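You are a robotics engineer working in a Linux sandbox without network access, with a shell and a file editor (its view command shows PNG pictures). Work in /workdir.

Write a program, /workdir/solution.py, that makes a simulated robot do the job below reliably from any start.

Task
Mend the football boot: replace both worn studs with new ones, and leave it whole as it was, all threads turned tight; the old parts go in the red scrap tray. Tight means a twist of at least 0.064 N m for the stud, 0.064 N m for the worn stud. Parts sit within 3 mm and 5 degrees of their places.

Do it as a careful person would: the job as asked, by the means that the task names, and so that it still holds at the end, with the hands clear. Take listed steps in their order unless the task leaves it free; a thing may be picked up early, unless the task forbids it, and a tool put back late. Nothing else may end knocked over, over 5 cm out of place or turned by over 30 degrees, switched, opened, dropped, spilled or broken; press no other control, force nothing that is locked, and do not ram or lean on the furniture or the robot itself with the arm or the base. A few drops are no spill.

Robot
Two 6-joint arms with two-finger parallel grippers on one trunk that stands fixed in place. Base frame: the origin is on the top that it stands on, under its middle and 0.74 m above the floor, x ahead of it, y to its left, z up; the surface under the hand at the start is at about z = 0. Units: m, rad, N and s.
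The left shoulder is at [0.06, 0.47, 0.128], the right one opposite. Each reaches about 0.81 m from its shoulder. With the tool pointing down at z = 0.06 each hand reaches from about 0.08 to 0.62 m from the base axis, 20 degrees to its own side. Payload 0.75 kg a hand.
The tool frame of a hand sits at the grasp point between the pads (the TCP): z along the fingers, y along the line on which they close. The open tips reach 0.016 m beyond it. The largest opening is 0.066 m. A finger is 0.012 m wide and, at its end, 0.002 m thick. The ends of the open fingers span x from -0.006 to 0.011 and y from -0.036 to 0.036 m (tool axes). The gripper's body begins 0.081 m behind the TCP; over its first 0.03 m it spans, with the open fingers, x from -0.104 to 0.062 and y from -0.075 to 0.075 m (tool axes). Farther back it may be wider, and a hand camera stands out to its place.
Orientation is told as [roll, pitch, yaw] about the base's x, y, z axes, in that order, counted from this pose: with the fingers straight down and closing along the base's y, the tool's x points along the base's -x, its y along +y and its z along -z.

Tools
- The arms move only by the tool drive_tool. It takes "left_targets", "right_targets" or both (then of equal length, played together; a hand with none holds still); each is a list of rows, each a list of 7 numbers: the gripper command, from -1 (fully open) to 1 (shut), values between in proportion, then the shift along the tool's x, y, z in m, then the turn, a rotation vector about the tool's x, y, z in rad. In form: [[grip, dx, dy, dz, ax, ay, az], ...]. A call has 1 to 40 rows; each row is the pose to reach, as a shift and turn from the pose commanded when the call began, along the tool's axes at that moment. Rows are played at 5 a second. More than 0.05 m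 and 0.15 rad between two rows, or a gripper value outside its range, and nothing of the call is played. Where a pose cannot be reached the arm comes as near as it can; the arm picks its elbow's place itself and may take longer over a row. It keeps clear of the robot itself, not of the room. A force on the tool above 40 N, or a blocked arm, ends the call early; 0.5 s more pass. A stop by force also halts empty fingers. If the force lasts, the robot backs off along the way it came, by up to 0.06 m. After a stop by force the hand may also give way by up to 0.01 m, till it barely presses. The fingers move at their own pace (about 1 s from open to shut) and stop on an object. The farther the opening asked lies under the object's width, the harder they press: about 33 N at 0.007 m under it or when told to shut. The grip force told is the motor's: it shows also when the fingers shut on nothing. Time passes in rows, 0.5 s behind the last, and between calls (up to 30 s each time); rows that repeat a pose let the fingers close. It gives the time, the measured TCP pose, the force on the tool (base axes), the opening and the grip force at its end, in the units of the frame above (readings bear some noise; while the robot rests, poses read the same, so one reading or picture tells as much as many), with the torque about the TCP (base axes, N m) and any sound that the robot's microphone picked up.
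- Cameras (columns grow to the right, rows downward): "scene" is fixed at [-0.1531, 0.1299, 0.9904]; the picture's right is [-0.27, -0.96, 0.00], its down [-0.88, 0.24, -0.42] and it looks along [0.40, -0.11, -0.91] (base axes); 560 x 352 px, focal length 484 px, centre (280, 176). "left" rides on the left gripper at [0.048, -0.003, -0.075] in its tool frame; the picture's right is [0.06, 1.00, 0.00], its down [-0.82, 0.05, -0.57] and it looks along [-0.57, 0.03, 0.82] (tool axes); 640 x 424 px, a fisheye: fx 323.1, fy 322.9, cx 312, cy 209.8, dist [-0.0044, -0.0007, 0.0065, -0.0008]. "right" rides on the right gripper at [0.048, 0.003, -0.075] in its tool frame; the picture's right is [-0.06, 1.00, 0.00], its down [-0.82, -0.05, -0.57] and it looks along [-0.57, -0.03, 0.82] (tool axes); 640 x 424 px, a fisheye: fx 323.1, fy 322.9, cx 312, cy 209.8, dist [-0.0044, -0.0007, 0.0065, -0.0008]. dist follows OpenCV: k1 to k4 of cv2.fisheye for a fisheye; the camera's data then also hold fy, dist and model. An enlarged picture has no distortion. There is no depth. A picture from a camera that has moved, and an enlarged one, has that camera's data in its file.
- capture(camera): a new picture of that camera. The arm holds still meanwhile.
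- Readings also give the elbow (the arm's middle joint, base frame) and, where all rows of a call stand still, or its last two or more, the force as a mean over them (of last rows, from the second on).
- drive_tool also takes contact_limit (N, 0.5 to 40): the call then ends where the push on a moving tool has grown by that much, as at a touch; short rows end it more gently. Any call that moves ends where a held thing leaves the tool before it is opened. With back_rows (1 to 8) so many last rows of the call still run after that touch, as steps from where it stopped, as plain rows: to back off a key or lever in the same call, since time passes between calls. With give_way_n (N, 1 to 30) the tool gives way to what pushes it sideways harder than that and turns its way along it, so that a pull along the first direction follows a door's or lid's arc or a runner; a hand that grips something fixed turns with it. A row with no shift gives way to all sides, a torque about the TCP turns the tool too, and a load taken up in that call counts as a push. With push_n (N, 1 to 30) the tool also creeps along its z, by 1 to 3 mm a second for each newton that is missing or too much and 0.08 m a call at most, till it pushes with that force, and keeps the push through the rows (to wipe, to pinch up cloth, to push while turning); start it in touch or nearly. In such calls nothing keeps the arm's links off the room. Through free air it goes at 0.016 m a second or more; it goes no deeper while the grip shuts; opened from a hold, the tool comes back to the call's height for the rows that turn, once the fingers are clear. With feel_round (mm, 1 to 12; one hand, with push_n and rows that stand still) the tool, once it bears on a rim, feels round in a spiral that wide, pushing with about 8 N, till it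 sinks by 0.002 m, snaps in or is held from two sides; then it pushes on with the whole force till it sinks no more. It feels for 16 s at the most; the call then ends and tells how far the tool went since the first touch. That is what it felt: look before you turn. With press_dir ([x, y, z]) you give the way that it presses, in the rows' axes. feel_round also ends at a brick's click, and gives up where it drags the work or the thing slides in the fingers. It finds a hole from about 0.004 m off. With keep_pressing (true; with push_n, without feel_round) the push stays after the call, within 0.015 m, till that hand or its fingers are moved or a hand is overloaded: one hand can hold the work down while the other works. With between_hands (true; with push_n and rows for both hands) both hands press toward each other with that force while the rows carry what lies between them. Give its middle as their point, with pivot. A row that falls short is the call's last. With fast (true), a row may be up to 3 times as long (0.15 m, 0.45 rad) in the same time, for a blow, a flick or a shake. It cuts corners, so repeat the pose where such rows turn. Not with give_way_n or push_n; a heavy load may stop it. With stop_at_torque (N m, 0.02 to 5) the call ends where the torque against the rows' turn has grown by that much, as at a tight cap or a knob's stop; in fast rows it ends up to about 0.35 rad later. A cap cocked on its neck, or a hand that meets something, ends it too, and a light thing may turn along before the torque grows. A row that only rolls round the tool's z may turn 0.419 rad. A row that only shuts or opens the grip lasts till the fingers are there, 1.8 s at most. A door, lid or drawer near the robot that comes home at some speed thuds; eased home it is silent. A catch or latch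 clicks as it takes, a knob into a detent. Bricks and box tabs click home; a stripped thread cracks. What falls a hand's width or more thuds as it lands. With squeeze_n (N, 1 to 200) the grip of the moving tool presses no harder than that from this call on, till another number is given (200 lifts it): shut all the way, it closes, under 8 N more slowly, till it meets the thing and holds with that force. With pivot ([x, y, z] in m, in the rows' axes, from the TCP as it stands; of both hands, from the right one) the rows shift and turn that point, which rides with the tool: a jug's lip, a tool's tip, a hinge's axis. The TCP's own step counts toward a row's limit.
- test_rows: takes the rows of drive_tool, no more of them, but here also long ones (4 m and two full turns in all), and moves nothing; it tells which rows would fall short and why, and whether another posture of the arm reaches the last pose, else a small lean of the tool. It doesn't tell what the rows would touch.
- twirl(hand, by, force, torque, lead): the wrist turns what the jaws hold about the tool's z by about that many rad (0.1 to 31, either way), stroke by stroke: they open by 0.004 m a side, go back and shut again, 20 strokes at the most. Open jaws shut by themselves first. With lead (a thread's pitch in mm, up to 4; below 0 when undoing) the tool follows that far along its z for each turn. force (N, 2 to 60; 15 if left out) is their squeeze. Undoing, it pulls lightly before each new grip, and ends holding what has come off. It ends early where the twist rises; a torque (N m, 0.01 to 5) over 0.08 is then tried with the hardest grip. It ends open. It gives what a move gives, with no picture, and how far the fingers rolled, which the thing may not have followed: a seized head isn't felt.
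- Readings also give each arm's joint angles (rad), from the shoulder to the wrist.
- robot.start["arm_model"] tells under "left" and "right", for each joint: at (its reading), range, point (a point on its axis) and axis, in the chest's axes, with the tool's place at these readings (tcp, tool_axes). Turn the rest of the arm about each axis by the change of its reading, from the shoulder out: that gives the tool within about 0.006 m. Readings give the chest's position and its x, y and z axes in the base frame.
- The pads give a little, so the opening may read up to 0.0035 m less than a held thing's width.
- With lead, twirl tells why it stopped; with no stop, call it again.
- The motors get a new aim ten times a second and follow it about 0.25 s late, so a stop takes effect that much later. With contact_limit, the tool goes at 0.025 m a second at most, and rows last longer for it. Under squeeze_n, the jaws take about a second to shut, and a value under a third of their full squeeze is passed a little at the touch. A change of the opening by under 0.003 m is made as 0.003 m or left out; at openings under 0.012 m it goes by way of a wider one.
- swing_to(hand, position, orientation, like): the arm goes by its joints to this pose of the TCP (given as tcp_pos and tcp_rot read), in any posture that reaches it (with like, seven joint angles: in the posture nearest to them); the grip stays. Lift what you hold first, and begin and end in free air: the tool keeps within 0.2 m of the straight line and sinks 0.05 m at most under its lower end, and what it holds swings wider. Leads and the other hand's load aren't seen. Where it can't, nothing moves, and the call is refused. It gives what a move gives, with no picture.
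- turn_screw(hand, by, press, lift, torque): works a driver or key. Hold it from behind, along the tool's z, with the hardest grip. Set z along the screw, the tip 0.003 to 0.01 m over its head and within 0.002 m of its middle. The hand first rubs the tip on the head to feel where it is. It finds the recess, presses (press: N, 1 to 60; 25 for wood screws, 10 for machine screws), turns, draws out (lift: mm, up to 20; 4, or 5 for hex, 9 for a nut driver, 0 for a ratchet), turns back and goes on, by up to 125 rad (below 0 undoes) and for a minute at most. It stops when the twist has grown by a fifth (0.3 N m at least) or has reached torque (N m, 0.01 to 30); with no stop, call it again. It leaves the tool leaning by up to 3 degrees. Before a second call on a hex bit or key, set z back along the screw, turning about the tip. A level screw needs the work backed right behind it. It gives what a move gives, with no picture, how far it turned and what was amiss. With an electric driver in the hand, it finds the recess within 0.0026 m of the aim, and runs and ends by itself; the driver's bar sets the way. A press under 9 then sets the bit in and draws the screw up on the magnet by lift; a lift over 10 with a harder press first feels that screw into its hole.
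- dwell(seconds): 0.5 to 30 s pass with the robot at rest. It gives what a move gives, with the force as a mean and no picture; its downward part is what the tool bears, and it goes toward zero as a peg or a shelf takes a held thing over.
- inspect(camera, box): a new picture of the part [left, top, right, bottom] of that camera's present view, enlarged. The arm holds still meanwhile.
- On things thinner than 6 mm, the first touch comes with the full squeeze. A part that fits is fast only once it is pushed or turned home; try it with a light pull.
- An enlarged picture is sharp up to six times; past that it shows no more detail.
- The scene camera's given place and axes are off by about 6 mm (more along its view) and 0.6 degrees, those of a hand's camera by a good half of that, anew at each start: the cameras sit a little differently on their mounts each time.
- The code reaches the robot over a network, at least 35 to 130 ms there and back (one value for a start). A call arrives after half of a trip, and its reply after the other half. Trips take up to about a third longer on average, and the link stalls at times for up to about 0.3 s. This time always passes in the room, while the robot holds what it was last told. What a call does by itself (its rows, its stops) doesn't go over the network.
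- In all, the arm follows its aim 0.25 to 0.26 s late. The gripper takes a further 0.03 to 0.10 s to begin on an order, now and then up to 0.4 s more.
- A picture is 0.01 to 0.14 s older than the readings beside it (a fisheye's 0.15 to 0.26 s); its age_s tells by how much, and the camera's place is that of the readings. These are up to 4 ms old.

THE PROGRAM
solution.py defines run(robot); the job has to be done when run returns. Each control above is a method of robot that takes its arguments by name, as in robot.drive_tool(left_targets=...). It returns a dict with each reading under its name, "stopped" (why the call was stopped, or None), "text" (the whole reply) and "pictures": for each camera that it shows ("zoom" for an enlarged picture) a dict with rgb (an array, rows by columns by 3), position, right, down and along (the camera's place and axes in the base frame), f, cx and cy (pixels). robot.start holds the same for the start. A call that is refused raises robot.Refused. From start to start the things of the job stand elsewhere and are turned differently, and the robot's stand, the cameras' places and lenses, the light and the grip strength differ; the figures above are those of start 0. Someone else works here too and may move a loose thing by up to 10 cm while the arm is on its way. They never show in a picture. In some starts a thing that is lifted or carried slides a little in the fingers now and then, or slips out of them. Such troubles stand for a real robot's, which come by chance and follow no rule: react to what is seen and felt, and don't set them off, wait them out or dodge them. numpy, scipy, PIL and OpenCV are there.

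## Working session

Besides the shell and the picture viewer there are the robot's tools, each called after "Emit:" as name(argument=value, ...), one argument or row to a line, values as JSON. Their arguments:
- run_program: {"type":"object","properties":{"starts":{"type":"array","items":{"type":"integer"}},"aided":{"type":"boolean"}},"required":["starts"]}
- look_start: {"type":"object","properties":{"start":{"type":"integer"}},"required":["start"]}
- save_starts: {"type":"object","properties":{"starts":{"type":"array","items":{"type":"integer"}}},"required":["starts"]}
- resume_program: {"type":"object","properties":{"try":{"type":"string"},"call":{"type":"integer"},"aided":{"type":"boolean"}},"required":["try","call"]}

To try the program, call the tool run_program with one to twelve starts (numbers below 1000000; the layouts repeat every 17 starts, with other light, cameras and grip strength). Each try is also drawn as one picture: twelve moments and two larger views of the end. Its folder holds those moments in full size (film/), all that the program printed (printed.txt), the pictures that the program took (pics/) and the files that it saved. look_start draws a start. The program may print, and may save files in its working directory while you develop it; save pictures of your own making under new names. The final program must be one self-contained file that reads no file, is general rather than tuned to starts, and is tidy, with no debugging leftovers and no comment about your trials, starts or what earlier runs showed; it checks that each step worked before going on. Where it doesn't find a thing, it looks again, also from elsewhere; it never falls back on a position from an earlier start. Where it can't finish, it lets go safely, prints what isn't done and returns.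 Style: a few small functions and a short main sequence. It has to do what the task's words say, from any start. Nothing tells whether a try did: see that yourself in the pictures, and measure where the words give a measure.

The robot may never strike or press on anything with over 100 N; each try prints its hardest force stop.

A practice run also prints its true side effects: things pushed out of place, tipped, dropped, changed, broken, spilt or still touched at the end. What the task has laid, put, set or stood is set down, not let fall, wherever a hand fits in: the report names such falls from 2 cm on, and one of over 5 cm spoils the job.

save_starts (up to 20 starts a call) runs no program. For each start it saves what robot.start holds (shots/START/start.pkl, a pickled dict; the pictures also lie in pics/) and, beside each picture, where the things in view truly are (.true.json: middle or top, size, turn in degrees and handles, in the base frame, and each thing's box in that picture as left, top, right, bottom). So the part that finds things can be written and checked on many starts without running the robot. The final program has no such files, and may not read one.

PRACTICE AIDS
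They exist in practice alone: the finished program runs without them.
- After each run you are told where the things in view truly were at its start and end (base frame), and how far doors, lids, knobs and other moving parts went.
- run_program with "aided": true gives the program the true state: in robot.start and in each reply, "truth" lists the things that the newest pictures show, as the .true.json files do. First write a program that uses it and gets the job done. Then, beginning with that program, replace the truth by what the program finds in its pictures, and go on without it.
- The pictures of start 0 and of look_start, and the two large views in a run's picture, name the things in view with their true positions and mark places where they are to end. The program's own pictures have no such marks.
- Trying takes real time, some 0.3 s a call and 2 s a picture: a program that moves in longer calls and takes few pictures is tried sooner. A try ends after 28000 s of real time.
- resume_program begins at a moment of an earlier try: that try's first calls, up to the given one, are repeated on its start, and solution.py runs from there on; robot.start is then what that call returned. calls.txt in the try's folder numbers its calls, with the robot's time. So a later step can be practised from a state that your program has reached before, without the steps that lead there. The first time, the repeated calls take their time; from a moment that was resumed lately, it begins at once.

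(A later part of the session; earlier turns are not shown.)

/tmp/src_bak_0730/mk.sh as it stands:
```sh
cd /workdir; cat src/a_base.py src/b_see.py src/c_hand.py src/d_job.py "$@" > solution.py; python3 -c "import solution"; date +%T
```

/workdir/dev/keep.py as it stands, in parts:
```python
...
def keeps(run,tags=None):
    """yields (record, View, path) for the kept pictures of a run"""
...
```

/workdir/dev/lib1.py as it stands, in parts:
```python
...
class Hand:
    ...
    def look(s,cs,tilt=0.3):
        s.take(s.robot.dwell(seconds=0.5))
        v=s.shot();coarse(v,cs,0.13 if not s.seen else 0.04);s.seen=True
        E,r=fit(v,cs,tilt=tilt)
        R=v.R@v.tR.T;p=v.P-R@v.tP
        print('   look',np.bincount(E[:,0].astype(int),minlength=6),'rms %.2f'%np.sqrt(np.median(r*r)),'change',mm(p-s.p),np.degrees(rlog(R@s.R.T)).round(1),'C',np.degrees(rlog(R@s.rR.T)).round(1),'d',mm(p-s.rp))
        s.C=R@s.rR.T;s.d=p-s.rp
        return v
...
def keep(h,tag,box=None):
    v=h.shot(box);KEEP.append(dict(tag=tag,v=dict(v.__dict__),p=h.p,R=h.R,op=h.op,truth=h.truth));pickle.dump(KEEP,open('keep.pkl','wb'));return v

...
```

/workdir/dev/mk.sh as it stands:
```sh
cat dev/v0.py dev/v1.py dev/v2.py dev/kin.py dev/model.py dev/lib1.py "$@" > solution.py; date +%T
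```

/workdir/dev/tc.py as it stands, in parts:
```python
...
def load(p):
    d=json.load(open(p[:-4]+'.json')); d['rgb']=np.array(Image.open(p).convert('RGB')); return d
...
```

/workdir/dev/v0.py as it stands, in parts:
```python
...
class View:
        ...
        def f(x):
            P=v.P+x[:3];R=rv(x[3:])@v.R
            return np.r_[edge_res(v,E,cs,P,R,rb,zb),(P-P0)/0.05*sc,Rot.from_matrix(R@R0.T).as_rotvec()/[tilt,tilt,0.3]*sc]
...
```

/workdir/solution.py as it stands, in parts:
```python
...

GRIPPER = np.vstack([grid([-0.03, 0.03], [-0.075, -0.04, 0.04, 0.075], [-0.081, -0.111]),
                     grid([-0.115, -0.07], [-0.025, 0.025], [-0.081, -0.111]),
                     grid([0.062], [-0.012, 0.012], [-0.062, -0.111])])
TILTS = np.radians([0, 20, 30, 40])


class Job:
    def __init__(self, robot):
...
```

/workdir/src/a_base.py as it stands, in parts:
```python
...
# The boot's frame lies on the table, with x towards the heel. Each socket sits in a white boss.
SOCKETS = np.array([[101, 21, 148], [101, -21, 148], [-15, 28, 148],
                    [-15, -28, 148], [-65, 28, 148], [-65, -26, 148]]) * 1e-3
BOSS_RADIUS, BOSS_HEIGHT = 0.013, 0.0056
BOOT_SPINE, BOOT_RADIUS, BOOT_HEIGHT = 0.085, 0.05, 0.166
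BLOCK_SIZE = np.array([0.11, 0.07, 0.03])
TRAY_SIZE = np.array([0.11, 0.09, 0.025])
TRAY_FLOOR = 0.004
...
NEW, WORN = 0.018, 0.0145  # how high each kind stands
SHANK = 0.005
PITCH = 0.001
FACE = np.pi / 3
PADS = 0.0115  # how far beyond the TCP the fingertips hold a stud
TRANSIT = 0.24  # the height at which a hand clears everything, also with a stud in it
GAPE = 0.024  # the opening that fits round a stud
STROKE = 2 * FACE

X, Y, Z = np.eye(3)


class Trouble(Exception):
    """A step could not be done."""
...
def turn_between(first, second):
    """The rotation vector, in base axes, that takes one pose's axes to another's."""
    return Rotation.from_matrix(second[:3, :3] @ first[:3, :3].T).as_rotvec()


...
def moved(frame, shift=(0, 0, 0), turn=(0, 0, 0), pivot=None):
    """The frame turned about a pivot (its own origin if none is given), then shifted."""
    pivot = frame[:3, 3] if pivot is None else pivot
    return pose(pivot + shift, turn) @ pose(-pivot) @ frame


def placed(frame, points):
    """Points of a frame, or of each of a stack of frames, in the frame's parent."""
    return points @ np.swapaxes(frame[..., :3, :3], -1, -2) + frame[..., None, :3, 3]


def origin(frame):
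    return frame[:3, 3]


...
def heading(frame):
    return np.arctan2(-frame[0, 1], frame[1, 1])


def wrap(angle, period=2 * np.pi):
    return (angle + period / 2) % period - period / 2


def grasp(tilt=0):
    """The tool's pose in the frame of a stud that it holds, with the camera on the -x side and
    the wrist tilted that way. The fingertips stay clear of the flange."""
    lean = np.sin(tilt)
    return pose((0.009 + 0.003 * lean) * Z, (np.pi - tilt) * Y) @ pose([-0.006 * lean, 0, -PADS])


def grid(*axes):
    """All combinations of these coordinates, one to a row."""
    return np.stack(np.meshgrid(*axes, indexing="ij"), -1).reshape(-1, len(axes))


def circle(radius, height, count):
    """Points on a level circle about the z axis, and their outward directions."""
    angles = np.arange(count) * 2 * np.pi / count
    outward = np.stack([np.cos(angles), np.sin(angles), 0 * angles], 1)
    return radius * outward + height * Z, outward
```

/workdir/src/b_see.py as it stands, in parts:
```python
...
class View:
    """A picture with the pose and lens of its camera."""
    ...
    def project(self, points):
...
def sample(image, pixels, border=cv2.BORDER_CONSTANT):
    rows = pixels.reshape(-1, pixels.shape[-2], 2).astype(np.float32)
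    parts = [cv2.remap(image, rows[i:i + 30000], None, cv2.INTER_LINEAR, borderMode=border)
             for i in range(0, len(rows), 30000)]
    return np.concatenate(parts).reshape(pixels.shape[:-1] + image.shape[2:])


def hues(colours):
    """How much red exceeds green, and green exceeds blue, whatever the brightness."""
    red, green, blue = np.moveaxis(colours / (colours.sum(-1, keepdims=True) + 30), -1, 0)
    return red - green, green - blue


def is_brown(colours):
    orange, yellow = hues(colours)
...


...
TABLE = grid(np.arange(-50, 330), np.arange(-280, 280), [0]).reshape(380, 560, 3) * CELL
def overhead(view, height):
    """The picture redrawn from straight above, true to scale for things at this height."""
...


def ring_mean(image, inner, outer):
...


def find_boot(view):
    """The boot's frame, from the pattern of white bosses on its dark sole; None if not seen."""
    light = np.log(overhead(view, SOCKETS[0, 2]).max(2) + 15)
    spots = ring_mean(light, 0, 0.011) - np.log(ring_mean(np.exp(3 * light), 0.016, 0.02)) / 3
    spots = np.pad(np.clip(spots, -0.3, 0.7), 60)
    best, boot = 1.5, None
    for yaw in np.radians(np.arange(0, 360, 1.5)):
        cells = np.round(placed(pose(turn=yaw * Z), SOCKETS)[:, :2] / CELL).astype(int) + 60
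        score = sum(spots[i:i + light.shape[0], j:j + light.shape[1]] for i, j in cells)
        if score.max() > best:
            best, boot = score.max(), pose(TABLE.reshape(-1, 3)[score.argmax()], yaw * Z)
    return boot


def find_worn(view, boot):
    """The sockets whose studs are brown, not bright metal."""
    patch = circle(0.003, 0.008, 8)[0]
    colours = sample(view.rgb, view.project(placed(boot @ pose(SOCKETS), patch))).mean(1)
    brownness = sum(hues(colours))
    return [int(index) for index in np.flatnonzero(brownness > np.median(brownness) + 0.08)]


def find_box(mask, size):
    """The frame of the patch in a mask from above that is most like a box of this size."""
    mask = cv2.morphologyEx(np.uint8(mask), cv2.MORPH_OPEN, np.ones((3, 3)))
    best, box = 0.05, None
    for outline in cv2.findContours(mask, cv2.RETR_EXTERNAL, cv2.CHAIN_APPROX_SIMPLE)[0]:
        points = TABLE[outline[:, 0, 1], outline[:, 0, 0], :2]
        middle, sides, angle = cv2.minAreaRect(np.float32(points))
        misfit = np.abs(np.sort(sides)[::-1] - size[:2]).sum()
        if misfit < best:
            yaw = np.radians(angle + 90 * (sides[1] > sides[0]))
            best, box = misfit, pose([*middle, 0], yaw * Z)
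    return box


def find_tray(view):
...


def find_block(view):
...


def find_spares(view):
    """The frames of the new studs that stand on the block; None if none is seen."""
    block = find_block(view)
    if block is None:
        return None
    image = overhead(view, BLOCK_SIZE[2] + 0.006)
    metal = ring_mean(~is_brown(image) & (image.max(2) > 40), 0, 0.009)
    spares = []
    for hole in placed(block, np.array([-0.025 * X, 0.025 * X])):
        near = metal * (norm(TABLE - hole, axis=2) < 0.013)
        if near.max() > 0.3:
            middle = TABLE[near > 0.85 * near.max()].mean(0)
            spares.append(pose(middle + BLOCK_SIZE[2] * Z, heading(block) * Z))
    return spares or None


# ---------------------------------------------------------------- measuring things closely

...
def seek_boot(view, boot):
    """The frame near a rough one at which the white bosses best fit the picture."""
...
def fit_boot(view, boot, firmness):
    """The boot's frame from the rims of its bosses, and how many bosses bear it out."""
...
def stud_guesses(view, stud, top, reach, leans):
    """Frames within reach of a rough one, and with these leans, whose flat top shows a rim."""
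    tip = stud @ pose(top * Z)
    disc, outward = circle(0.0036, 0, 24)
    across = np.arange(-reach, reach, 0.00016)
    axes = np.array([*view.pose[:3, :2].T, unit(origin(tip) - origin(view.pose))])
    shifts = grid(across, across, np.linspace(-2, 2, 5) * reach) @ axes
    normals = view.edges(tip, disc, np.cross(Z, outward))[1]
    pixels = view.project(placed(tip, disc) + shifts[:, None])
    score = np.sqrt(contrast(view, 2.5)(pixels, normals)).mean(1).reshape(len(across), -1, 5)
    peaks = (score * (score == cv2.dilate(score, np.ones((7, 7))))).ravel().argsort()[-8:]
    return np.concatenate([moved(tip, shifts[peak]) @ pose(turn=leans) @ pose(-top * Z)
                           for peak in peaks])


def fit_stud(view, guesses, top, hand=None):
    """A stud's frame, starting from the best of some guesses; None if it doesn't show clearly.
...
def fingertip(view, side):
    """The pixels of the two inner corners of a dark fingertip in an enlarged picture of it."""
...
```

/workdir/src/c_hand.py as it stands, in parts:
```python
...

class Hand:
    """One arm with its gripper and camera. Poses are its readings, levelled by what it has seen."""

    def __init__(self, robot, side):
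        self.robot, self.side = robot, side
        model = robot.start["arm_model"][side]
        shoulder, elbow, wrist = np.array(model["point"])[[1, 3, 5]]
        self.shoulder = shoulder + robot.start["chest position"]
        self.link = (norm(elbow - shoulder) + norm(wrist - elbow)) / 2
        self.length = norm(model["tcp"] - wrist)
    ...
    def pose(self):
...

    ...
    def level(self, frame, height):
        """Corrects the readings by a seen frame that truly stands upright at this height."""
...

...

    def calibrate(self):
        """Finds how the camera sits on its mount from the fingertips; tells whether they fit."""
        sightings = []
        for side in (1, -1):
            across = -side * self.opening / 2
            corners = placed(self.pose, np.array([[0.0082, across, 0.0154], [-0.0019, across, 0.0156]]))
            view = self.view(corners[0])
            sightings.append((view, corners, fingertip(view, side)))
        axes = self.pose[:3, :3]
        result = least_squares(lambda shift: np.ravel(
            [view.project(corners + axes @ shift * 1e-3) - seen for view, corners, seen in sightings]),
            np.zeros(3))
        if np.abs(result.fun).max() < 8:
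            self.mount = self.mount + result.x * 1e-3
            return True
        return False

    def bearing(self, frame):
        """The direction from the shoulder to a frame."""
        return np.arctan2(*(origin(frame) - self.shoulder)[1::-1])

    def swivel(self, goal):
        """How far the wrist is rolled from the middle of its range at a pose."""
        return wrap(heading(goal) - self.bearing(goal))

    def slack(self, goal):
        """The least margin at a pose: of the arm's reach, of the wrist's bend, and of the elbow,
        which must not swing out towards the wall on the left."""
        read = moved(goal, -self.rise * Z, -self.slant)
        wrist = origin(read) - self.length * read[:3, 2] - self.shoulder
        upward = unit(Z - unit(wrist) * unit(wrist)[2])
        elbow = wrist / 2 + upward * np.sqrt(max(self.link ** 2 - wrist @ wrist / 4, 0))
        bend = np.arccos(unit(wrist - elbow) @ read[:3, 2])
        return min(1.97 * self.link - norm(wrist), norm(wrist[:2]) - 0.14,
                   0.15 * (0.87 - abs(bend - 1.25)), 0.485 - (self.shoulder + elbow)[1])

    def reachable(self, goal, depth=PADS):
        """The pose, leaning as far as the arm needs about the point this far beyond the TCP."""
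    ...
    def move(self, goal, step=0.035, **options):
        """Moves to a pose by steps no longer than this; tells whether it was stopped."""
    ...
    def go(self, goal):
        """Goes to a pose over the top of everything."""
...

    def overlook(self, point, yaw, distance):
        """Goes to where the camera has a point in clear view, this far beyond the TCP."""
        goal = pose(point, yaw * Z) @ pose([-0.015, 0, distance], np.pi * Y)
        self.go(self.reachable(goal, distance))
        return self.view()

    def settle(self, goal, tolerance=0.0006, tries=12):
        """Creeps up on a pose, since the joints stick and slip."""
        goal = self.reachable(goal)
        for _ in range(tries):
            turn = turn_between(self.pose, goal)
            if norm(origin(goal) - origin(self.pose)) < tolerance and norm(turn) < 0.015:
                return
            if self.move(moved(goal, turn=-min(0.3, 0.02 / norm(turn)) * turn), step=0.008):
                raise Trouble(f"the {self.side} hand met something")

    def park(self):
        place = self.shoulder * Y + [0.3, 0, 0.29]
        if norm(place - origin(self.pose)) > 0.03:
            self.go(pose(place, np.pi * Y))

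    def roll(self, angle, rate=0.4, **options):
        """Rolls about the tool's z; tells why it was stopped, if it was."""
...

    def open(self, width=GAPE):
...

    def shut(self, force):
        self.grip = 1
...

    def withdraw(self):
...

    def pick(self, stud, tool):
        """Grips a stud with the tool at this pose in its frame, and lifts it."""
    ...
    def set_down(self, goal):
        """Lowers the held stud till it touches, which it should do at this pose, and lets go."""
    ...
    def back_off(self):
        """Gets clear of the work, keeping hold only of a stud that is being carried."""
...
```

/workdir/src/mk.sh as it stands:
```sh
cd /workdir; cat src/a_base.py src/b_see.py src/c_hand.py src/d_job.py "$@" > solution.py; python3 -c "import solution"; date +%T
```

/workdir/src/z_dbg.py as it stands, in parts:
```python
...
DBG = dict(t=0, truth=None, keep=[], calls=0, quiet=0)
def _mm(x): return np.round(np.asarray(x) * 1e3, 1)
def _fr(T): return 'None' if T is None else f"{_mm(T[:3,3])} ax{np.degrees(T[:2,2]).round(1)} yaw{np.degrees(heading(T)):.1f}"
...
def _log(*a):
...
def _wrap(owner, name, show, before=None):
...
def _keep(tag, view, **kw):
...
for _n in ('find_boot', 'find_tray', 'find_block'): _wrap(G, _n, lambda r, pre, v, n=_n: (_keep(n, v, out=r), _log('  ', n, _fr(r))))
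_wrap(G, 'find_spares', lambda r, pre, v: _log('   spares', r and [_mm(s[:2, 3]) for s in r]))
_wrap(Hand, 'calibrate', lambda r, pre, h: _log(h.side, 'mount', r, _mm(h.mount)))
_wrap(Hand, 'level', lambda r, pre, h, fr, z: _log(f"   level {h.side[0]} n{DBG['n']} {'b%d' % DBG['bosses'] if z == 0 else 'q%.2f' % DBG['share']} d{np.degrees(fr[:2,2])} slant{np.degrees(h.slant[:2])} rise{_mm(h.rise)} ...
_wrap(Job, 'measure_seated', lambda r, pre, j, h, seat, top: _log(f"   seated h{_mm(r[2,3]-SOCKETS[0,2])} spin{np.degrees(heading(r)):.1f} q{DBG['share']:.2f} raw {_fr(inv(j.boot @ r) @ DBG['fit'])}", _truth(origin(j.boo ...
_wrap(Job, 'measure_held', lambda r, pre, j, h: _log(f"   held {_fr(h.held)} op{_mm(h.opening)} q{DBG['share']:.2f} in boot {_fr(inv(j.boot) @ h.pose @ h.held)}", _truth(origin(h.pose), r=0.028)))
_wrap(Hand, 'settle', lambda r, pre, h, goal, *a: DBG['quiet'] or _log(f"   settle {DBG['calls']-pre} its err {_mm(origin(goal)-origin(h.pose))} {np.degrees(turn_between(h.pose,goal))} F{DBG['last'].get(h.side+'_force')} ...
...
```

View /workdir/dev/t.png

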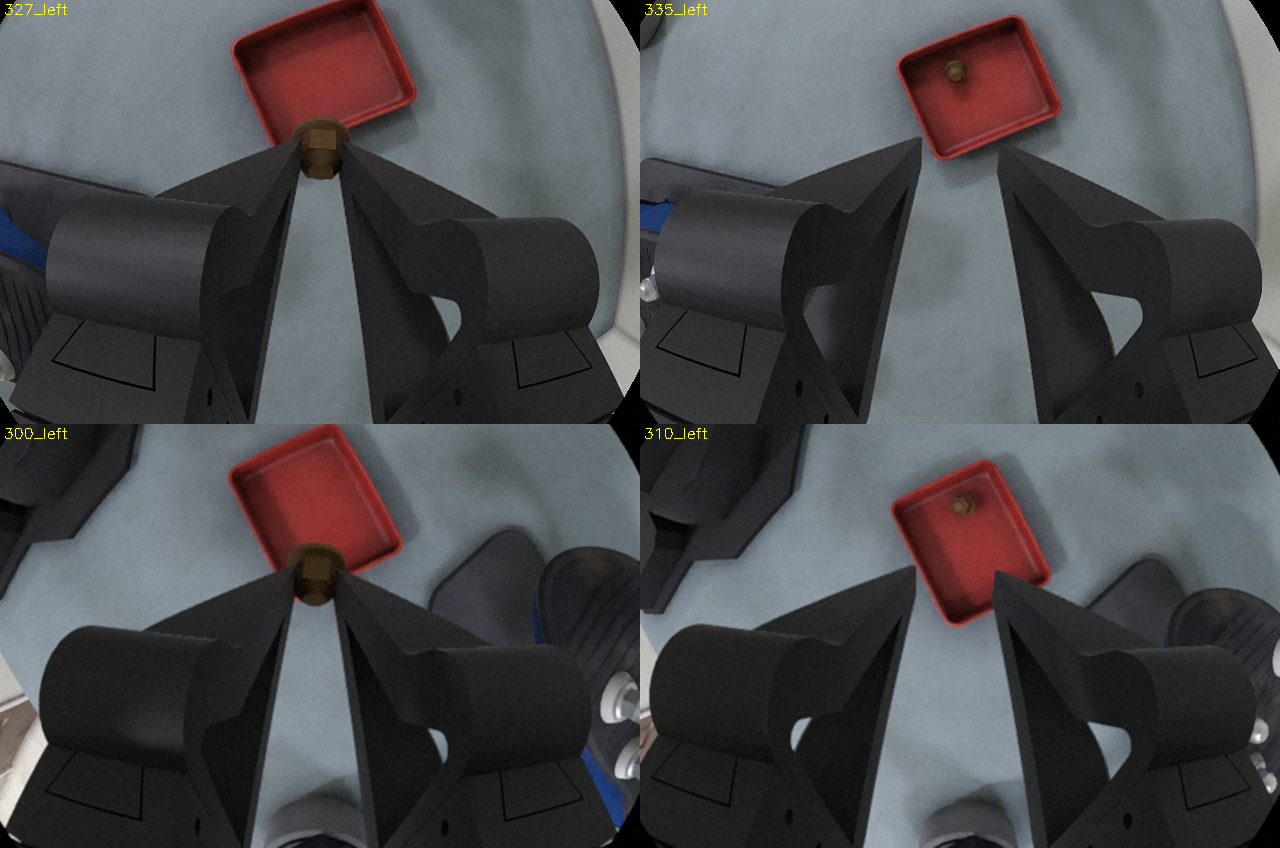

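```bash
cd /workdir; cat > src/d_job.py <<'E'
# ---------------------------------------------------------------- the job

class Job:
    def __init__(self, robot):
        self.robot = robot
        self.left, self.right = self.hands = Hand(robot, "left"), Hand(robot, "right")
        self.boot = self.tray = None
        self.scrapped = 0

    # ------------------------------------------------------------ looking

    def search(self, finder, name):
        """Looks for a thing with the scene camera, then with the hands' from several places."""
        self.left.park()
        self.right.park()
        found = finder(View(self.robot.capture(camera="scene")["pictures"]["scene"]))
        for ahead, aside in ((0.3, 0.45), (0.27, 0.1), (0.37, 0.6), (0.17, 0.3)):
            for hand in self.hands:
                if found is None:
                    hand.go(pose([ahead, aside * hand.shoulder[1], 0.3], np.pi * Y))
                    found = finder(hand.view())
                    hand.park()
        if found is None:
            raise Trouble(f"{name} can't be seen")
        return found

    def visit(self, hand, frame, finder, name):
        """Brings a hand's camera over the tray or the block. Gives its frame and the picture."""
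        for _ in range(4):
            view = hand.overlook(frame @ pose(0.015 * Z))
            frame, expected = finder(view), frame
            if frame is None:
                frame = self.search(finder, name)
            elif norm(origin(frame) - origin(expected)) < 0.025:
                return frame, view
        raise Trouble(f"the {hand.side} hand can't make out {name}")

    def survey_boot(self, hand):
        """Takes a hand's look at the whole sole, wherever the boot has got to.
        Tells what stands in each socket."""
        (self.left if hand is self.right else self.right).park()
        for _ in range(3):
            view = hand.overlook(self.boot @ pose([0.03, 0, SOLE]))
            for guess in (self.boot, find_boot(view)):
                if guess is not None:
                    boot, bosses = fit_boot(view, seek_boot(view, guess), 10)
                    if bosses >= 5:
                        self.boot = hand.level(boot, 0)
                        return studs_on(view, boot)
            self.boot = self.search(find_boot, "the boot")
        raise Trouble(f"the {hand.side} hand can't make out the boot")

    def track_boot(self, hand, roughly=False):
        """Keeps the boot's frame true for a hand that is close above it."""
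        view = hand.view()
        guess = seek_boot(view, self.boot) if roughly else self.boot
        boot, bosses = fit_boot(view, guess, 20 if roughly else 300)
        if bosses == 0:
            raise Trouble(f"the {hand.side} hand lost sight of the boot")
        self.boot = hand.level(boot, 0)

    def measure_seated(self, hand, seat, top):
        """Corrects the height and spin of a seat: a stud's frame in its socket, in the boot's frame."""
        socket = self.boot @ moved(seat, -raised(seat) * Z)
        view = hand.view(origin(self.boot @ seat) + top / 2 * Z)
        stud = fit_stud(view, socket @ pose(grid([0], [0], np.arange(-10, 65, 2) * 1e-4)), top)
        if stud is None:
            raise Trouble("no stud shows in the socket")
        stud = inv(socket) @ stud
        sight = origin(inv(socket) @ view.pose) - origin(stud)
        place = origin(stud) - sight * (origin(stud)[:2] @ sight[:2]) / (sight[:2] @ sight[:2])
        if norm(place[:2]) > 0.0012 or norm(stud[:2, 2]) > 0.15:
            raise Trouble("the stud stands askew in its socket")
        return inv(self.boot) @ socket @ pose(place[2] * Z, heading(stud) * Z)

    def count_scrap(self):
        self.tray, view = self.visit(self.left, self.tray, find_tray, "the tray")
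        return len(studs_in(view, self.tray))

    # ------------------------------------------------------------ choosing poses

    def comfort(self, hand, goals):
        """Rates tool poses by the least room that is left: to the boot, to the trunk and in reach."""
        points = placed(np.array(goals), GRIPPER).reshape(-1, 3)
        along, across, up = placed(inv(self.boot), points).T
        beside = np.hypot(np.maximum(np.abs(along) - BOOT_SPINE, 0), across) - BOOT_RADIUS
        room = min(np.maximum(beside, up - SOLE - NEW).min(), norm(points[:, :2], axis=1).min() - 0.03,
                   0.02, *map(hand.slack, goals))
        swivel = max(abs(hand.swivel(goal)) for goal in goals)
        return room - 0.004 * swivel - (swivel > 2.8) - 0.01 * max(norm(goal[:2, 2]) for goal in goals)

    def face(self, hand, stud, tools, step=FACE):
        """The spin of a stud's frame, in steps, that best suits these tool poses in it, and its rating."""
        spins = [pose(turn=spin * Z) for spin in np.arange(0, 2 * np.pi, step)]
        scores = [self.comfort(hand, [stud @ spin @ tool for tool in tools]) for spin in spins]
        return spins[np.argmax(scores)], max(scores)

    # ------------------------------------------------------------ working at a socket

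    def straddle(self, hand, index, top, tools):
        """Brings the open fingers round the stud in a socket, as the first of these tool poses.
        Gives the stud's seat."""
        seat = mouth(index)
        hand.open()
        for gap in (0.04, 0.022):
            seat = seat @ self.face(hand, self.boot @ seat, tools)[0]
            hand.go(moved(self.boot @ seat @ tools[0], gap * Z))
            self.track_boot(hand, roughly=True)
            seat = self.measure_seated(hand, seat, top)
        for gap in (0.018, 0.003):
            hand.settle(moved(self.boot @ seat @ tools[0], gap * Z), 0.0015)
            self.track_boot(hand)
        return seat

    def begin_turning(self, index, top, turn):
        """Brings the hand that is best placed round a stud. Gives the hand and the stud's seat."""
        tools = [pose(turn=-share * turn * Z) @ grasp() for share in np.linspace(0, 1, 5)]

        def rating(hand):
            socket = self.boot @ mouth(index)
            return self.face(hand, socket, tools)[1] - 0.1 * norm(origin(socket) - hand.shoulder)

        hand = max(self.hands, key=rating)
        studs = self.survey_boot(hand)
        if rating(hand) < max(map(rating, self.hands)) - 0.005:
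            hand = max(self.hands, key=rating)
            studs = self.survey_boot(hand)
        if studs[index] != top:
            raise Trouble("the stud isn't in its socket")
        return hand, self.straddle(hand, index, top, tools)

    def stroke(self, hand, seat, turn, force, **options):
        """Turns a stud (clockwise if turn is above 0) and comes back for a new grip.
        Tells whether the twist stopped it."""
        start = self.boot @ seat @ grasp()
        hand.settle(start, 0.001, 6)
        hand.shut(force)
        stopped = hand.roll(turn, **options)
        hand.open()
        hand.roll(turn_between(hand.pose, start) @ start[:3, 2])
        return "torque grew" in stopped

    def loosen(self, index):
        """Unscrews a worn stud till it turns without rising and stands free on its socket."""
        hand, seat = self.begin_turning(index, WORN, -STROKE)
        for turned in raised(seat) + PITCH * np.arange(1, 12):
            before = raised(seat)
            for _ in range(3):
                self.stroke(hand, seat, -STROKE, 25 if before < PITCH else 12)
                seat = moved(seat, min(PITCH / 3, SHANK - raised(seat)) * Z)
            self.track_boot(hand)
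            seat = self.measure_seated(hand, seat, WORN)
            if turned > SHANK and SHANK - 0.001 < raised(seat) < before + PITCH / 2:
                return hand.withdraw()
        raise Trouble("the worn stud doesn't come undone")

    def tighten(self, index):
        """Screws in the new stud that stands on a socket, till a firm twist turns it no further."""
        hand, seat = self.begin_turning(index, NEW, STROKE)
        stopped = False
        for _ in range(14):
            before, snug = seat, stopped and raised(seat) < 0.0012
            if snug:
                stopped = self.stroke(hand, seat, STROKE, 25, rate=0.07, stop_at_torque=0.13)
            for _ in range(0 if snug else 3):
                stopped = self.stroke(hand, seat, STROKE, 12, stop_at_torque=0.08)
                seat = moved(seat, -min(PITCH / 3, raised(seat)) * Z)
                if stopped:
                    break
            self.track_boot(hand)
            seat = self.measure_seated(hand, seat, NEW)
            if snug and stopped and abs(wrap(heading(seat) - heading(before), FACE)) < 0.1:
                return hand.withdraw()
        raise Trouble("the new stud doesn't come tight")

    # ------------------------------------------------------------ carrying studs

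    def unseat(self, index):
        """Takes a loosened stud off its socket with the left hand."""
        hand = self.left
        tool = max(map(grasp, TILTS), key=lambda tool: self.face(hand, self.boot @ mouth(index), [tool])[1])
        hand.pick(self.boot @ self.straddle(hand, index, WORN, [tool]), tool)

    def discard(self):
        """Sets the stud in the left hand down on a free part of the tray's floor."""
        hand = self.left
        self.tray, view = self.visit(hand, self.tray, find_tray, "the tray")
        others = studs_in(view, self.tray)
        slots = self.tray @ pose(grid([-0.018, 0.018], [0], [TRAY_FLOOR + SHANK]))
        slot = max(slots, key=lambda slot: sum(norm(origin(slot) - other) for other in others))
        tools = [tool for tilt in np.radians([0, -25, 25]) for tool in (grasp(tilt),)]
        choices = [(tool, *self.face(hand, slot, [tool, moved(tool, 0.14 * Z)], FACE / 2)) for tool in tools]
        tool, spin, _ = max(choices, key=lambda choice: choice[2])
        hand.set_down(slot @ spin @ tool)

    def fetch(self, index):
        """Takes a new stud from the block, tilted so that the hand can set it on this socket."""
        hand, choices = self.right, []
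        hand.open(0.066)
        block, view = self.visit(hand, self.search(find_block, "the block"), find_block, "the block")
        for tool in map(grasp, TILTS):
            there = self.face(hand, self.boot @ mouth(index), [tool], FACE / 2)[1]
            for spare in studs_at(view, block):
                spin, here = self.face(hand, spare, [tool, tool @ pose(-0.05 * Z)])
                choices.append((min(here, there) + 0.1 * (here + there), spare @ spin, tool))
        if not choices:
            raise Trouble("no new stud shows on the block")
        _, stud, tool = max(choices, key=lambda choice: choice[0])
        hand.go(stud @ tool @ pose(-0.06 * Z))
        for gap, reach, lean in ((0.045, 0.012, 0.12), (0.022, 0.004, 0.04), (0.004, 0.003, 0.02)):
            hand.settle(stud @ tool @ pose(-gap * Z), gap / 20 + 0.001, 6)
            view = hand.view(origin(stud) + NEW / 2 * Z, 0.03 + 2 * reach)
            leans = np.arange(-lean, lean + 0.01, 0.02)
            stud = fit_stud(view, stud_guesses(view, stud, NEW, reach, grid(leans, leans, [0])), NEW)
            if stud is None:
                raise Trouble("the new stud doesn't show clearly")
            stud = hand.level(stud, BLOCK_SIZE[2])
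            hand.open()
        hand.pick(stud, tool)

    def insert(self, index):
        """Sets the held stud on the mouth of a socket, where the thread catches it, and lets go."""
        hand = self.right
        if self.survey_boot(hand)[index] is not None:
            raise Trouble("the socket isn't empty")
        hand.measure_held()
        seat = mouth(index) @ self.face(hand, self.boot @ mouth(index), [inv(hand.held)], FACE / 2)[0]

        def above(gap):
            return moved(self.boot @ seat @ inv(hand.held), gap * Z)

        hand.go(above(0.035))
        self.track_boot(hand, roughly=True)
        hand.measure_held()
        hand.settle(above(0.014), 0.002)
        self.track_boot(hand)
        for _ in range(5):
            hand.settle(above(0.006), 0.001)
            self.track_boot(hand)
            hand.measure_held()
            hand.settle(above(0.004))
            hand.lower(above(-0.0005))
            self.track_boot(hand)
            hand.measure_held()
            miss = origin(inv(self.boot @ seat) @ hand.pose @ hand.held)
            if norm(miss[:2]) < 0.0009 and miss[2] < 0.001:
                hand.open(0.032)
                return hand.withdraw()
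            hand.move(moved(hand.pose, 0.008 * Z), step=0.004)
        raise Trouble("the new stud doesn't find its socket")

    # ------------------------------------------------------------ the steps

    def scrap(self, index):
        """Gets the loosened stud of a socket into the tray."""
        if self.left.held is None:
            self.tray = self.search(find_tray, "the tray")
            if self.survey_boot(self.left)[index] == WORN:
                self.unseat(index)
            elif self.count_scrap() <= self.scrapped:
                raise Trouble("the worn stud is lost")
        if self.left.held is not None:
            self.discard()
        if self.count_scrap() <= self.scrapped:
            raise Trouble("the worn stud isn't in the tray")
        self.scrapped += 1

    def renew(self, index):
        """Gets a new stud onto an empty socket."""
        if self.right.held is None:
            if self.survey_boot(self.right)[index] == NEW:
                return
            self.fetch(index)
        self.insert(index)
        if self.survey_boot(self.right)[index] != NEW:
            raise Trouble("the new stud isn't on its socket")

    def attempt(self, step, *arguments):
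        """Does a step; where it goes wrong, backs off and begins it again."""
        for tries_left in range(3, -1, -1):
            try:
                return step(*arguments)
            except Trouble:
                for hand in self.hands:
                    hand.back_off()
                if not tries_left:
                    raise


def run(robot):
    job = Job(robot)
    for hand in job.hands:
        hand.calibrate()
    job.boot = job.search(find_boot, "the boot")
    studs = job.survey_boot(job.right)
    for index in [index for index, stud in enumerate(studs) if stud == WORN]:
        for step in (job.loosen, job.scrap, job.renew, job.tighten):
            job.attempt(step, index)
    job.left.park()
    job.right.park()


E
python3 - <<'E'
def sub(f,a,b):
    s=open(f).read(); assert s.count(a)==1,(f,a,s.count(a)); open(f,'w').write(s.replace(a,b))
def cut(f,a,b,new):
    s=open(f).read(); i=s.index(a); j=s.index(b,i); open(f,'w').write(s[:i]+new+s[j:])
d='src/d_job.py'
sub(d,'''        tools = [tool for tilt in np.radians([0, -25, 25]) for tool in (grasp(tilt),)]
        choices = [(tool, *self.face(hand, slot, [tool, moved(tool, 0.14 * Z)], FACE / 2)) for tool in tools]
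''','''        choices = [(tool, *self.face(hand, slot, [tool, moved(tool, 0.1 * Z)], FACE / 2))
                   for tool in map(grasp, np.radians([0, -25, 25]))]
''')
a='src/a_base.py'
sub(a,'''SOCKETS = np.array([[101, 21, 148], [101, -21, 148], [-15, 28, 148],
                    [-15, -28, 148], [-65, 28, 148], [-65, -26, 148]]) * 1e-3
''','''SOLE = 0.148
SOCKETS = np.array([[0.101, 0.021, SOLE], [0.101, -0.021, SOLE], [-0.015, 0.028, SOLE],
                    [-0.015, -0.028, SOLE], [-0.065, 0.028, SOLE], [-0.065, -0.026, SOLE]])
''')
sub(a,'BOOT_SPINE, BOOT_RADIUS, BOOT_HEIGHT = 0.085, 0.05, 0.166','BOOT_SPINE, BOOT_RADIUS = 0.085, 0.05')
sub(a,'PITCH = 0.001','PITCH = 0.0008')
sub(a,'TRANSIT = 0.24 ','TRANSIT = 0.23 ')
sub(a,'''STROKE = 2 * FACE
''','''STROKE = 2 * FACE
TILTS = np.radians([0, 20, 30, 40])
WALL_AHEAD, WALL_LEFT = 0.52, 0.485  # how far the gripper and the elbow may go
''')
sub(a,'''def grid(*axes):''','''def mouth(index):
    """The frame, in the boot's, of a stud that stands loose on a socket."""
    return pose(SOCKETS[index] + SHANK * Z)


def raised(seat):
    return seat[2, 3] - SOLE


def grid(*axes):''')
b='src/b_see.py'
s=open(b).read().replace('SOCKETS[0, 2]','SOLE'); open(b,'w').write(s)
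cut(b,'def find_worn(','def find_box(','''def studs_on(view, boot):
    """What stands in each socket: WORN, NEW or None."""
    def ring(radius, height):
        return sample(view.rgb, view.project(placed(boot @ pose(SOCKETS), circle(radius, height, 12)[0])))

    brownness = sum(hues(ring(0.003, 0.008).mean(1)))
    worn = brownness > np.median(brownness) + 0.12
    empty = ring(0.001, 0).max(2).mean(1) < 0.6 * ring(0.0065, 0).max(2).min(1)
    return [WORN if brown else None if hole else NEW for brown, hole in zip(worn, empty)]


''')
sub(b,'''        misfit = np.abs(np.sort(sides)[::-1] - size[:2]).sum()
        if misfit < best:
''','''        excess = np.sort(sides)[::-1] - size[:2]
        if np.abs(excess).sum() < best and excess.min() > -0.015:
''')
sub(b,"best, box = misfit, pose(","best, box = np.abs(excess).sum(), pose(")
cut(b,'def find_spares(','# ---------------------------------------------------------------- measuring things closely','''def peaks(score, least, spacing):
    """The places of the highest scores from above, best first and no nearer than this spacing."""
    places = []
    while score.max() > least:
        best = TABLE.reshape(-1, 3)[score.argmax()]
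        distance = norm(TABLE - best, axis=2)
        places.append(TABLE[(distance < spacing / 2) & (score > 0.85 * score.max())].mean(0))
        score = score * (distance > spacing)
    return places


def within(frame, size, margin):
    return (np.abs(placed(inv(frame), TABLE))[..., :2] < size[:2] / 2 - margin).all(2)


def studs_in(view, tray):
    """The places of the worn studs that lie in the tray."""
    brown = is_brown(overhead(view, TRAY_FLOOR + 0.008))
    return peaks(ring_mean(brown, 0, 0.006) * within(tray, TRAY_SIZE, 0.005), 0.55, 0.015)


def studs_at(view, block):
    """The frames of the new studs that stand on the block."""
    image = overhead(view, BLOCK_SIZE[2] + 0.006)
    metal = ring_mean(~is_brown(image) & (image.max(2) > 40), 0, 0.009) * within(block, BLOCK_SIZE, 0.02)
    return [pose(place + BLOCK_SIZE[2] * Z, heading(block) * Z) for place in peaks(metal, 0.3, 0.025)]


''')
s=open(b).read().replace("    peaks = (score * (score ==","    tops = (score * (score ==").replace("""shifts[peak]) @ pose(turn=leans) @ pose(-top * Z)
                           for peak in peaks])""","""shift) @ pose(turn=leans) @ pose(-top * Z)
                           for shift in shifts[tops]])"""); open(b,'w').write(s)
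c='src/c_hand.py'
sub(c,'''class Hand:
''','''GRIPPER = np.vstack([grid([-0.03, 0.03], [-0.075, -0.04, 0.04, 0.075], [-0.081, -0.111]),
                     grid([-0.115, -0.07], [-0.025, 0.025], [-0.081, -0.111]),
                     grid([0.062], [-0.012, 0.012], [-0.062, -0.111])])


class Hand:
''')
cut(c,'    def calibrate(self','    def bearing(self','''    def calibrate(self):
        """Finds how the camera sits on its mount, from the fingertips seen against the bare table."""
        for ahead, aside in ((0.3, 0.85), (0.34, 0.7), (0.27, 0.6), (0.36, 0.9)):
            self.go(pose([ahead, aside * self.shoulder[1], 0.25], np.pi * Y))
            sightings = []
            for side in (1, -1):
                corners = placed(self.pose, grid([0.0082, -0.0019], [-side * self.opening / 2], [0.0155]))
                view = self.view(corners[0])
                sightings.append((view, corners, fingertip(view, side)))
            result = least_squares(lambda shift: np.ravel(
                [view.project(corners + self.pose[:3, :3] @ shift * 1e-3) - seen
                 for view, corners, seen in sightings]), np.zeros(3))
            if np.abs(result.fun).max() < 8:
                self.mount = self.mount + result.x * 1e-3
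                return self.park()
        raise Trouble(f"the {self.side} camera can't make out its fingertips")

    def measure_held(self):
        """Corrects the frame of the new stud between the fingers."""
        stud = self.pose @ self.held
        view = self.view(origin(stud) + NEW / 2 * stud[:3, 2], 0.04)
        guesses = stud_guesses(view, stud, NEW, 0.005, grid([0], np.arange(-0.4, 0.41, 0.02), [0]))
        stud = fit_stud(view, guesses, NEW, self)
        if stud is None:
            raise Trouble("the stud in the hand doesn't show clearly")
        self.held = inv(self.pose) @ stud

''')
sub(c,'''        """The least margin at a pose: of the arm's reach, of the wrist's bend, and of the elbow,
        which must not swing out towards the wall on the left."""''','''        """The least margin at a pose: of the arm's reach, of the wrist's bend, and to the walls."""''')
sub(c,'''                   0.15 * (0.87 - abs(bend - 1.25)), 0.485 - (self.shoulder + elbow)[1])''','''                   0.15 * (0.87 - abs(bend - 1.25)), WALL_LEFT - (self.shoulder + elbow)[1],
                   WALL_AHEAD - placed(read, GRIPPER)[:, 0].max())''')
cut(c,'    def overlook(self','    def settle(self','''    def overlook(self, frame, distance=0.14):
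        """A picture of a frame's origin from above, with its x axis across the picture."""
        middle = self.bearing(frame) / 2
        yaw = middle + wrap(heading(frame) + np.pi / 2 - middle, np.pi)
        goal = pose(origin(frame), yaw * Z) @ pose(distance * Z, np.pi * Y)
        self.go(self.reachable(goal, distance))
        return self.view()

''')
sub(c,'''    def park(self):''','''    def lower(self, goal):
        """Sinks the last few millimetres to a pose, without dragging what it meets there."""
        for share in (1, 0.7, 0.5, 0.3, 0.3):
            gap = origin(goal) - origin(self.pose)
            if gap[2] > -0.0008 or self.move(moved(self.pose, gap * [share, share, 1]), step=0.002):
                return

    def park(self):''')
z='src/z_dbg.py'
sub(z,"_wrap(G, 'find_spares', lambda r, pre, v: _log('   spares', r and [_mm(s[:2, 3]) for s in r]))","""_wrap(G, 'studs_at', lambda r, pre, v, b: DBG.get('sp') is v or (DBG.update(sp=v), _keep('spares', v, block=b), _log('   spares', [_mm(s[:2, 3]) for s in r])))
_wrap(G, 'studs_in', lambda r, pre, v, b: (_keep('scrap', v, tray=b, n=len(r)), _log('   in tray', [_mm(s[:2]) for s in r])))
_wrap(G, 'studs_on', lambda r, pre, v, b: (_keep('sockets', v, boot=b, out=r), _log('   sockets', ''.join({WORN: 'w', NEW: 'n', None: '.'}[s] for s in r))))
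_wrap(Hand, 'lower', lambda r, pre, h, goal: _log(f"   lower {DBG['calls']-pre} its err {_mm(origin(goal)-origin(h.pose))} F{DBG['last'].get(h.side+'_force')}"), lambda *a: DBG['calls'])
_jinit = Job.__init__
def _ji(s, r): _jinit(s, r); DBG['job'] = s
Job.__init__ = _ji""")
sub(z,"""_wrap(Job, 'measure_held', lambda r, pre, j, h: _log(f"   held {_fr(h.held)} op{_mm(h.opening)} q{DBG['share']:.2f} in boot {_fr(inv(j.boot) @ h.pose @ h.held)}\"""","""_wrap(Hand, 'measure_held', lambda r, pre, h: _log(f"   held {_fr(h.held)} op{_mm(h.opening)} q{DBG['share']:.2f} in boot {_fr(inv(DBG['job'].boot) @ h.pose @ h.held)}\"""")
sub(z,"_log(h.side, 'mount', r, _mm(h.mount))","_log(h.side, 'mount', _mm(h.mount))")
E
sh src/mk.sh src/z_dbg.py
python3 - <<'E'
exec(open('/workdir/dev/keep.py').read())
import os
for run in ('016_start3','016_start9'):
    print(run,[''.join({WORN:'w',NEW:'n',None:'.'}[s] for s in studs_on(v,k['out'])) for k,v,p in keeps(run,['boot']) if k['firm']==10])
    for k,v,p in keeps(run,['find_tray']):
        t=find_tray(v); print(' tray',p[-12:],t is not None and (origin(t)*1e3,len(studs_in(v,t))))
for r in (0,1,2,4,5,6,7,8,11,16):
    o=[]
    for k,v,p in keeps(f'017_start{r}',['find_block']):
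        b=find_block(v); o.append(p[-9]+(':None' if b is None else ':%d'%len(studs_at(v,b))))
    print(r,o)
for d in sorted(glob.glob('/workdir/shots/*'),key=lambda s:int(s.split('/')[-1])):
    v=View(pickle.load(open(d+'/start.pkl','rb'))['pictures']['scene']); print(d[-2:],[f(v) is not None for f in (find_tray,find_block)],end=';')
E
```

```text
08:35:16
016_start3 ['nwwnnn', 'nwwnnn', 'n.wnnn', 'nnwnnn', 'nnwnnn']
 tray 23_scene.png (array([264. , 333.8,   0. ]), 0)
 tray 327_left.png (array([259., 344.,   0.]), 2)
016_start9 ['nwwnnn', 'nwwnnn', 'n.wnnn', 'nnwnnn', 'nnwnnn', 'nnwnnn', 'nn.nnn', 'nn.nnn']
 tray 91_scene.png (array([199.7, 220.3,   0. ]), 0)
 tray 297_left.png (array([186.8, 208.1,   0. ]), 5)
 tray 300_left.png (array([186.2, 207.9,   0. ]), 5)
 tray 43_scene.png (array([199.7, 220.4,   0. ]), 1)
0 ['s:2', 'r:2', 's:1', 'r:1']
1 ['s:2', 'r:2', 's:1', 'r:None']
2 ['s:2', 'r:2', 's:1', 'r:1']
4 ['s:2', 'r:2', 's:1', 'r:1']
5 ['s:2', 'r:2', 's:1', 'r:1']
6 ['s:2', 'r:2', 's:1', 'r:1']
7 ['s:2', 'r:2', 's:1', 'r:1']
8 ['s:2', 'r:2']
11 ['s:2', 'r:2', 's:1', 'r:None', 's:1', 'r:None', 's:1', 'r:None']
16 ['s:3', 'r:2']
/0 [True, True];/1 [True, True];/2 [True, True];/3 [True, True];/4 [True, True];/5 [True, True];/6 [False, True];/7 [True, True];/8 [True, True];/9 [True, True];10 [True, True];11 [True, True];12 [True, True];13 [True, True];14 [True, True];15 [True, True];16 [True, False];
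```

```bash
cd /workdir; python3 - <<'E'
def sub(f,a,b):
    s=open(f).read(); assert s.count(a)==1,(f,a,s.count(a)); open(f,'w').write(s.replace(a,b))
d='src/d_job.py'
sub(d,'''        self.scrapped = 0
''','''        self.scrapped = []  # where the worn studs lie in the tray
''')
sub(d,'''    def count_scrap(self):
        self.tray, view = self.visit(self.left, self.tray, find_tray, "the tray")
        return len(studs_in(view, self.tray))
''','''    def tray_gained(self):
        """Tells whether the tray holds more studs than at the last look."""
        self.tray, view = self.visit(self.left, self.tray, find_tray, "the tray")
        before, self.scrapped = self.scrapped, studs_in(view, self.tray)
        return len(self.scrapped) > len(before)
''')
sub(d,'''        self.tray, view = self.visit(hand, self.tray, find_tray, "the tray")
        others = studs_in(view, self.tray)
''','''        self.tray = self.visit(hand, self.tray, find_tray, "the tray")[0]
''')
sub(d,"for other in others))","for other in self.scrapped))")
sub(d,'''            elif self.count_scrap() <= self.scrapped:
                raise Trouble("the worn stud is lost")
        if self.left.held is not None:
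            self.discard()
        if self.count_scrap() <= self.scrapped:
            raise Trouble("the worn stud isn't in the tray")
        self.scrapped += 1
''','''            elif self.tray_gained():
                return
            else:
                raise Trouble("the worn stud is lost")
        self.discard()
        if not self.tray_gained():
            raise Trouble("the worn stud isn't in the tray")
''')
E
sh src/mk.sh src/z_dbg.py
```

```text
08:35:42
```

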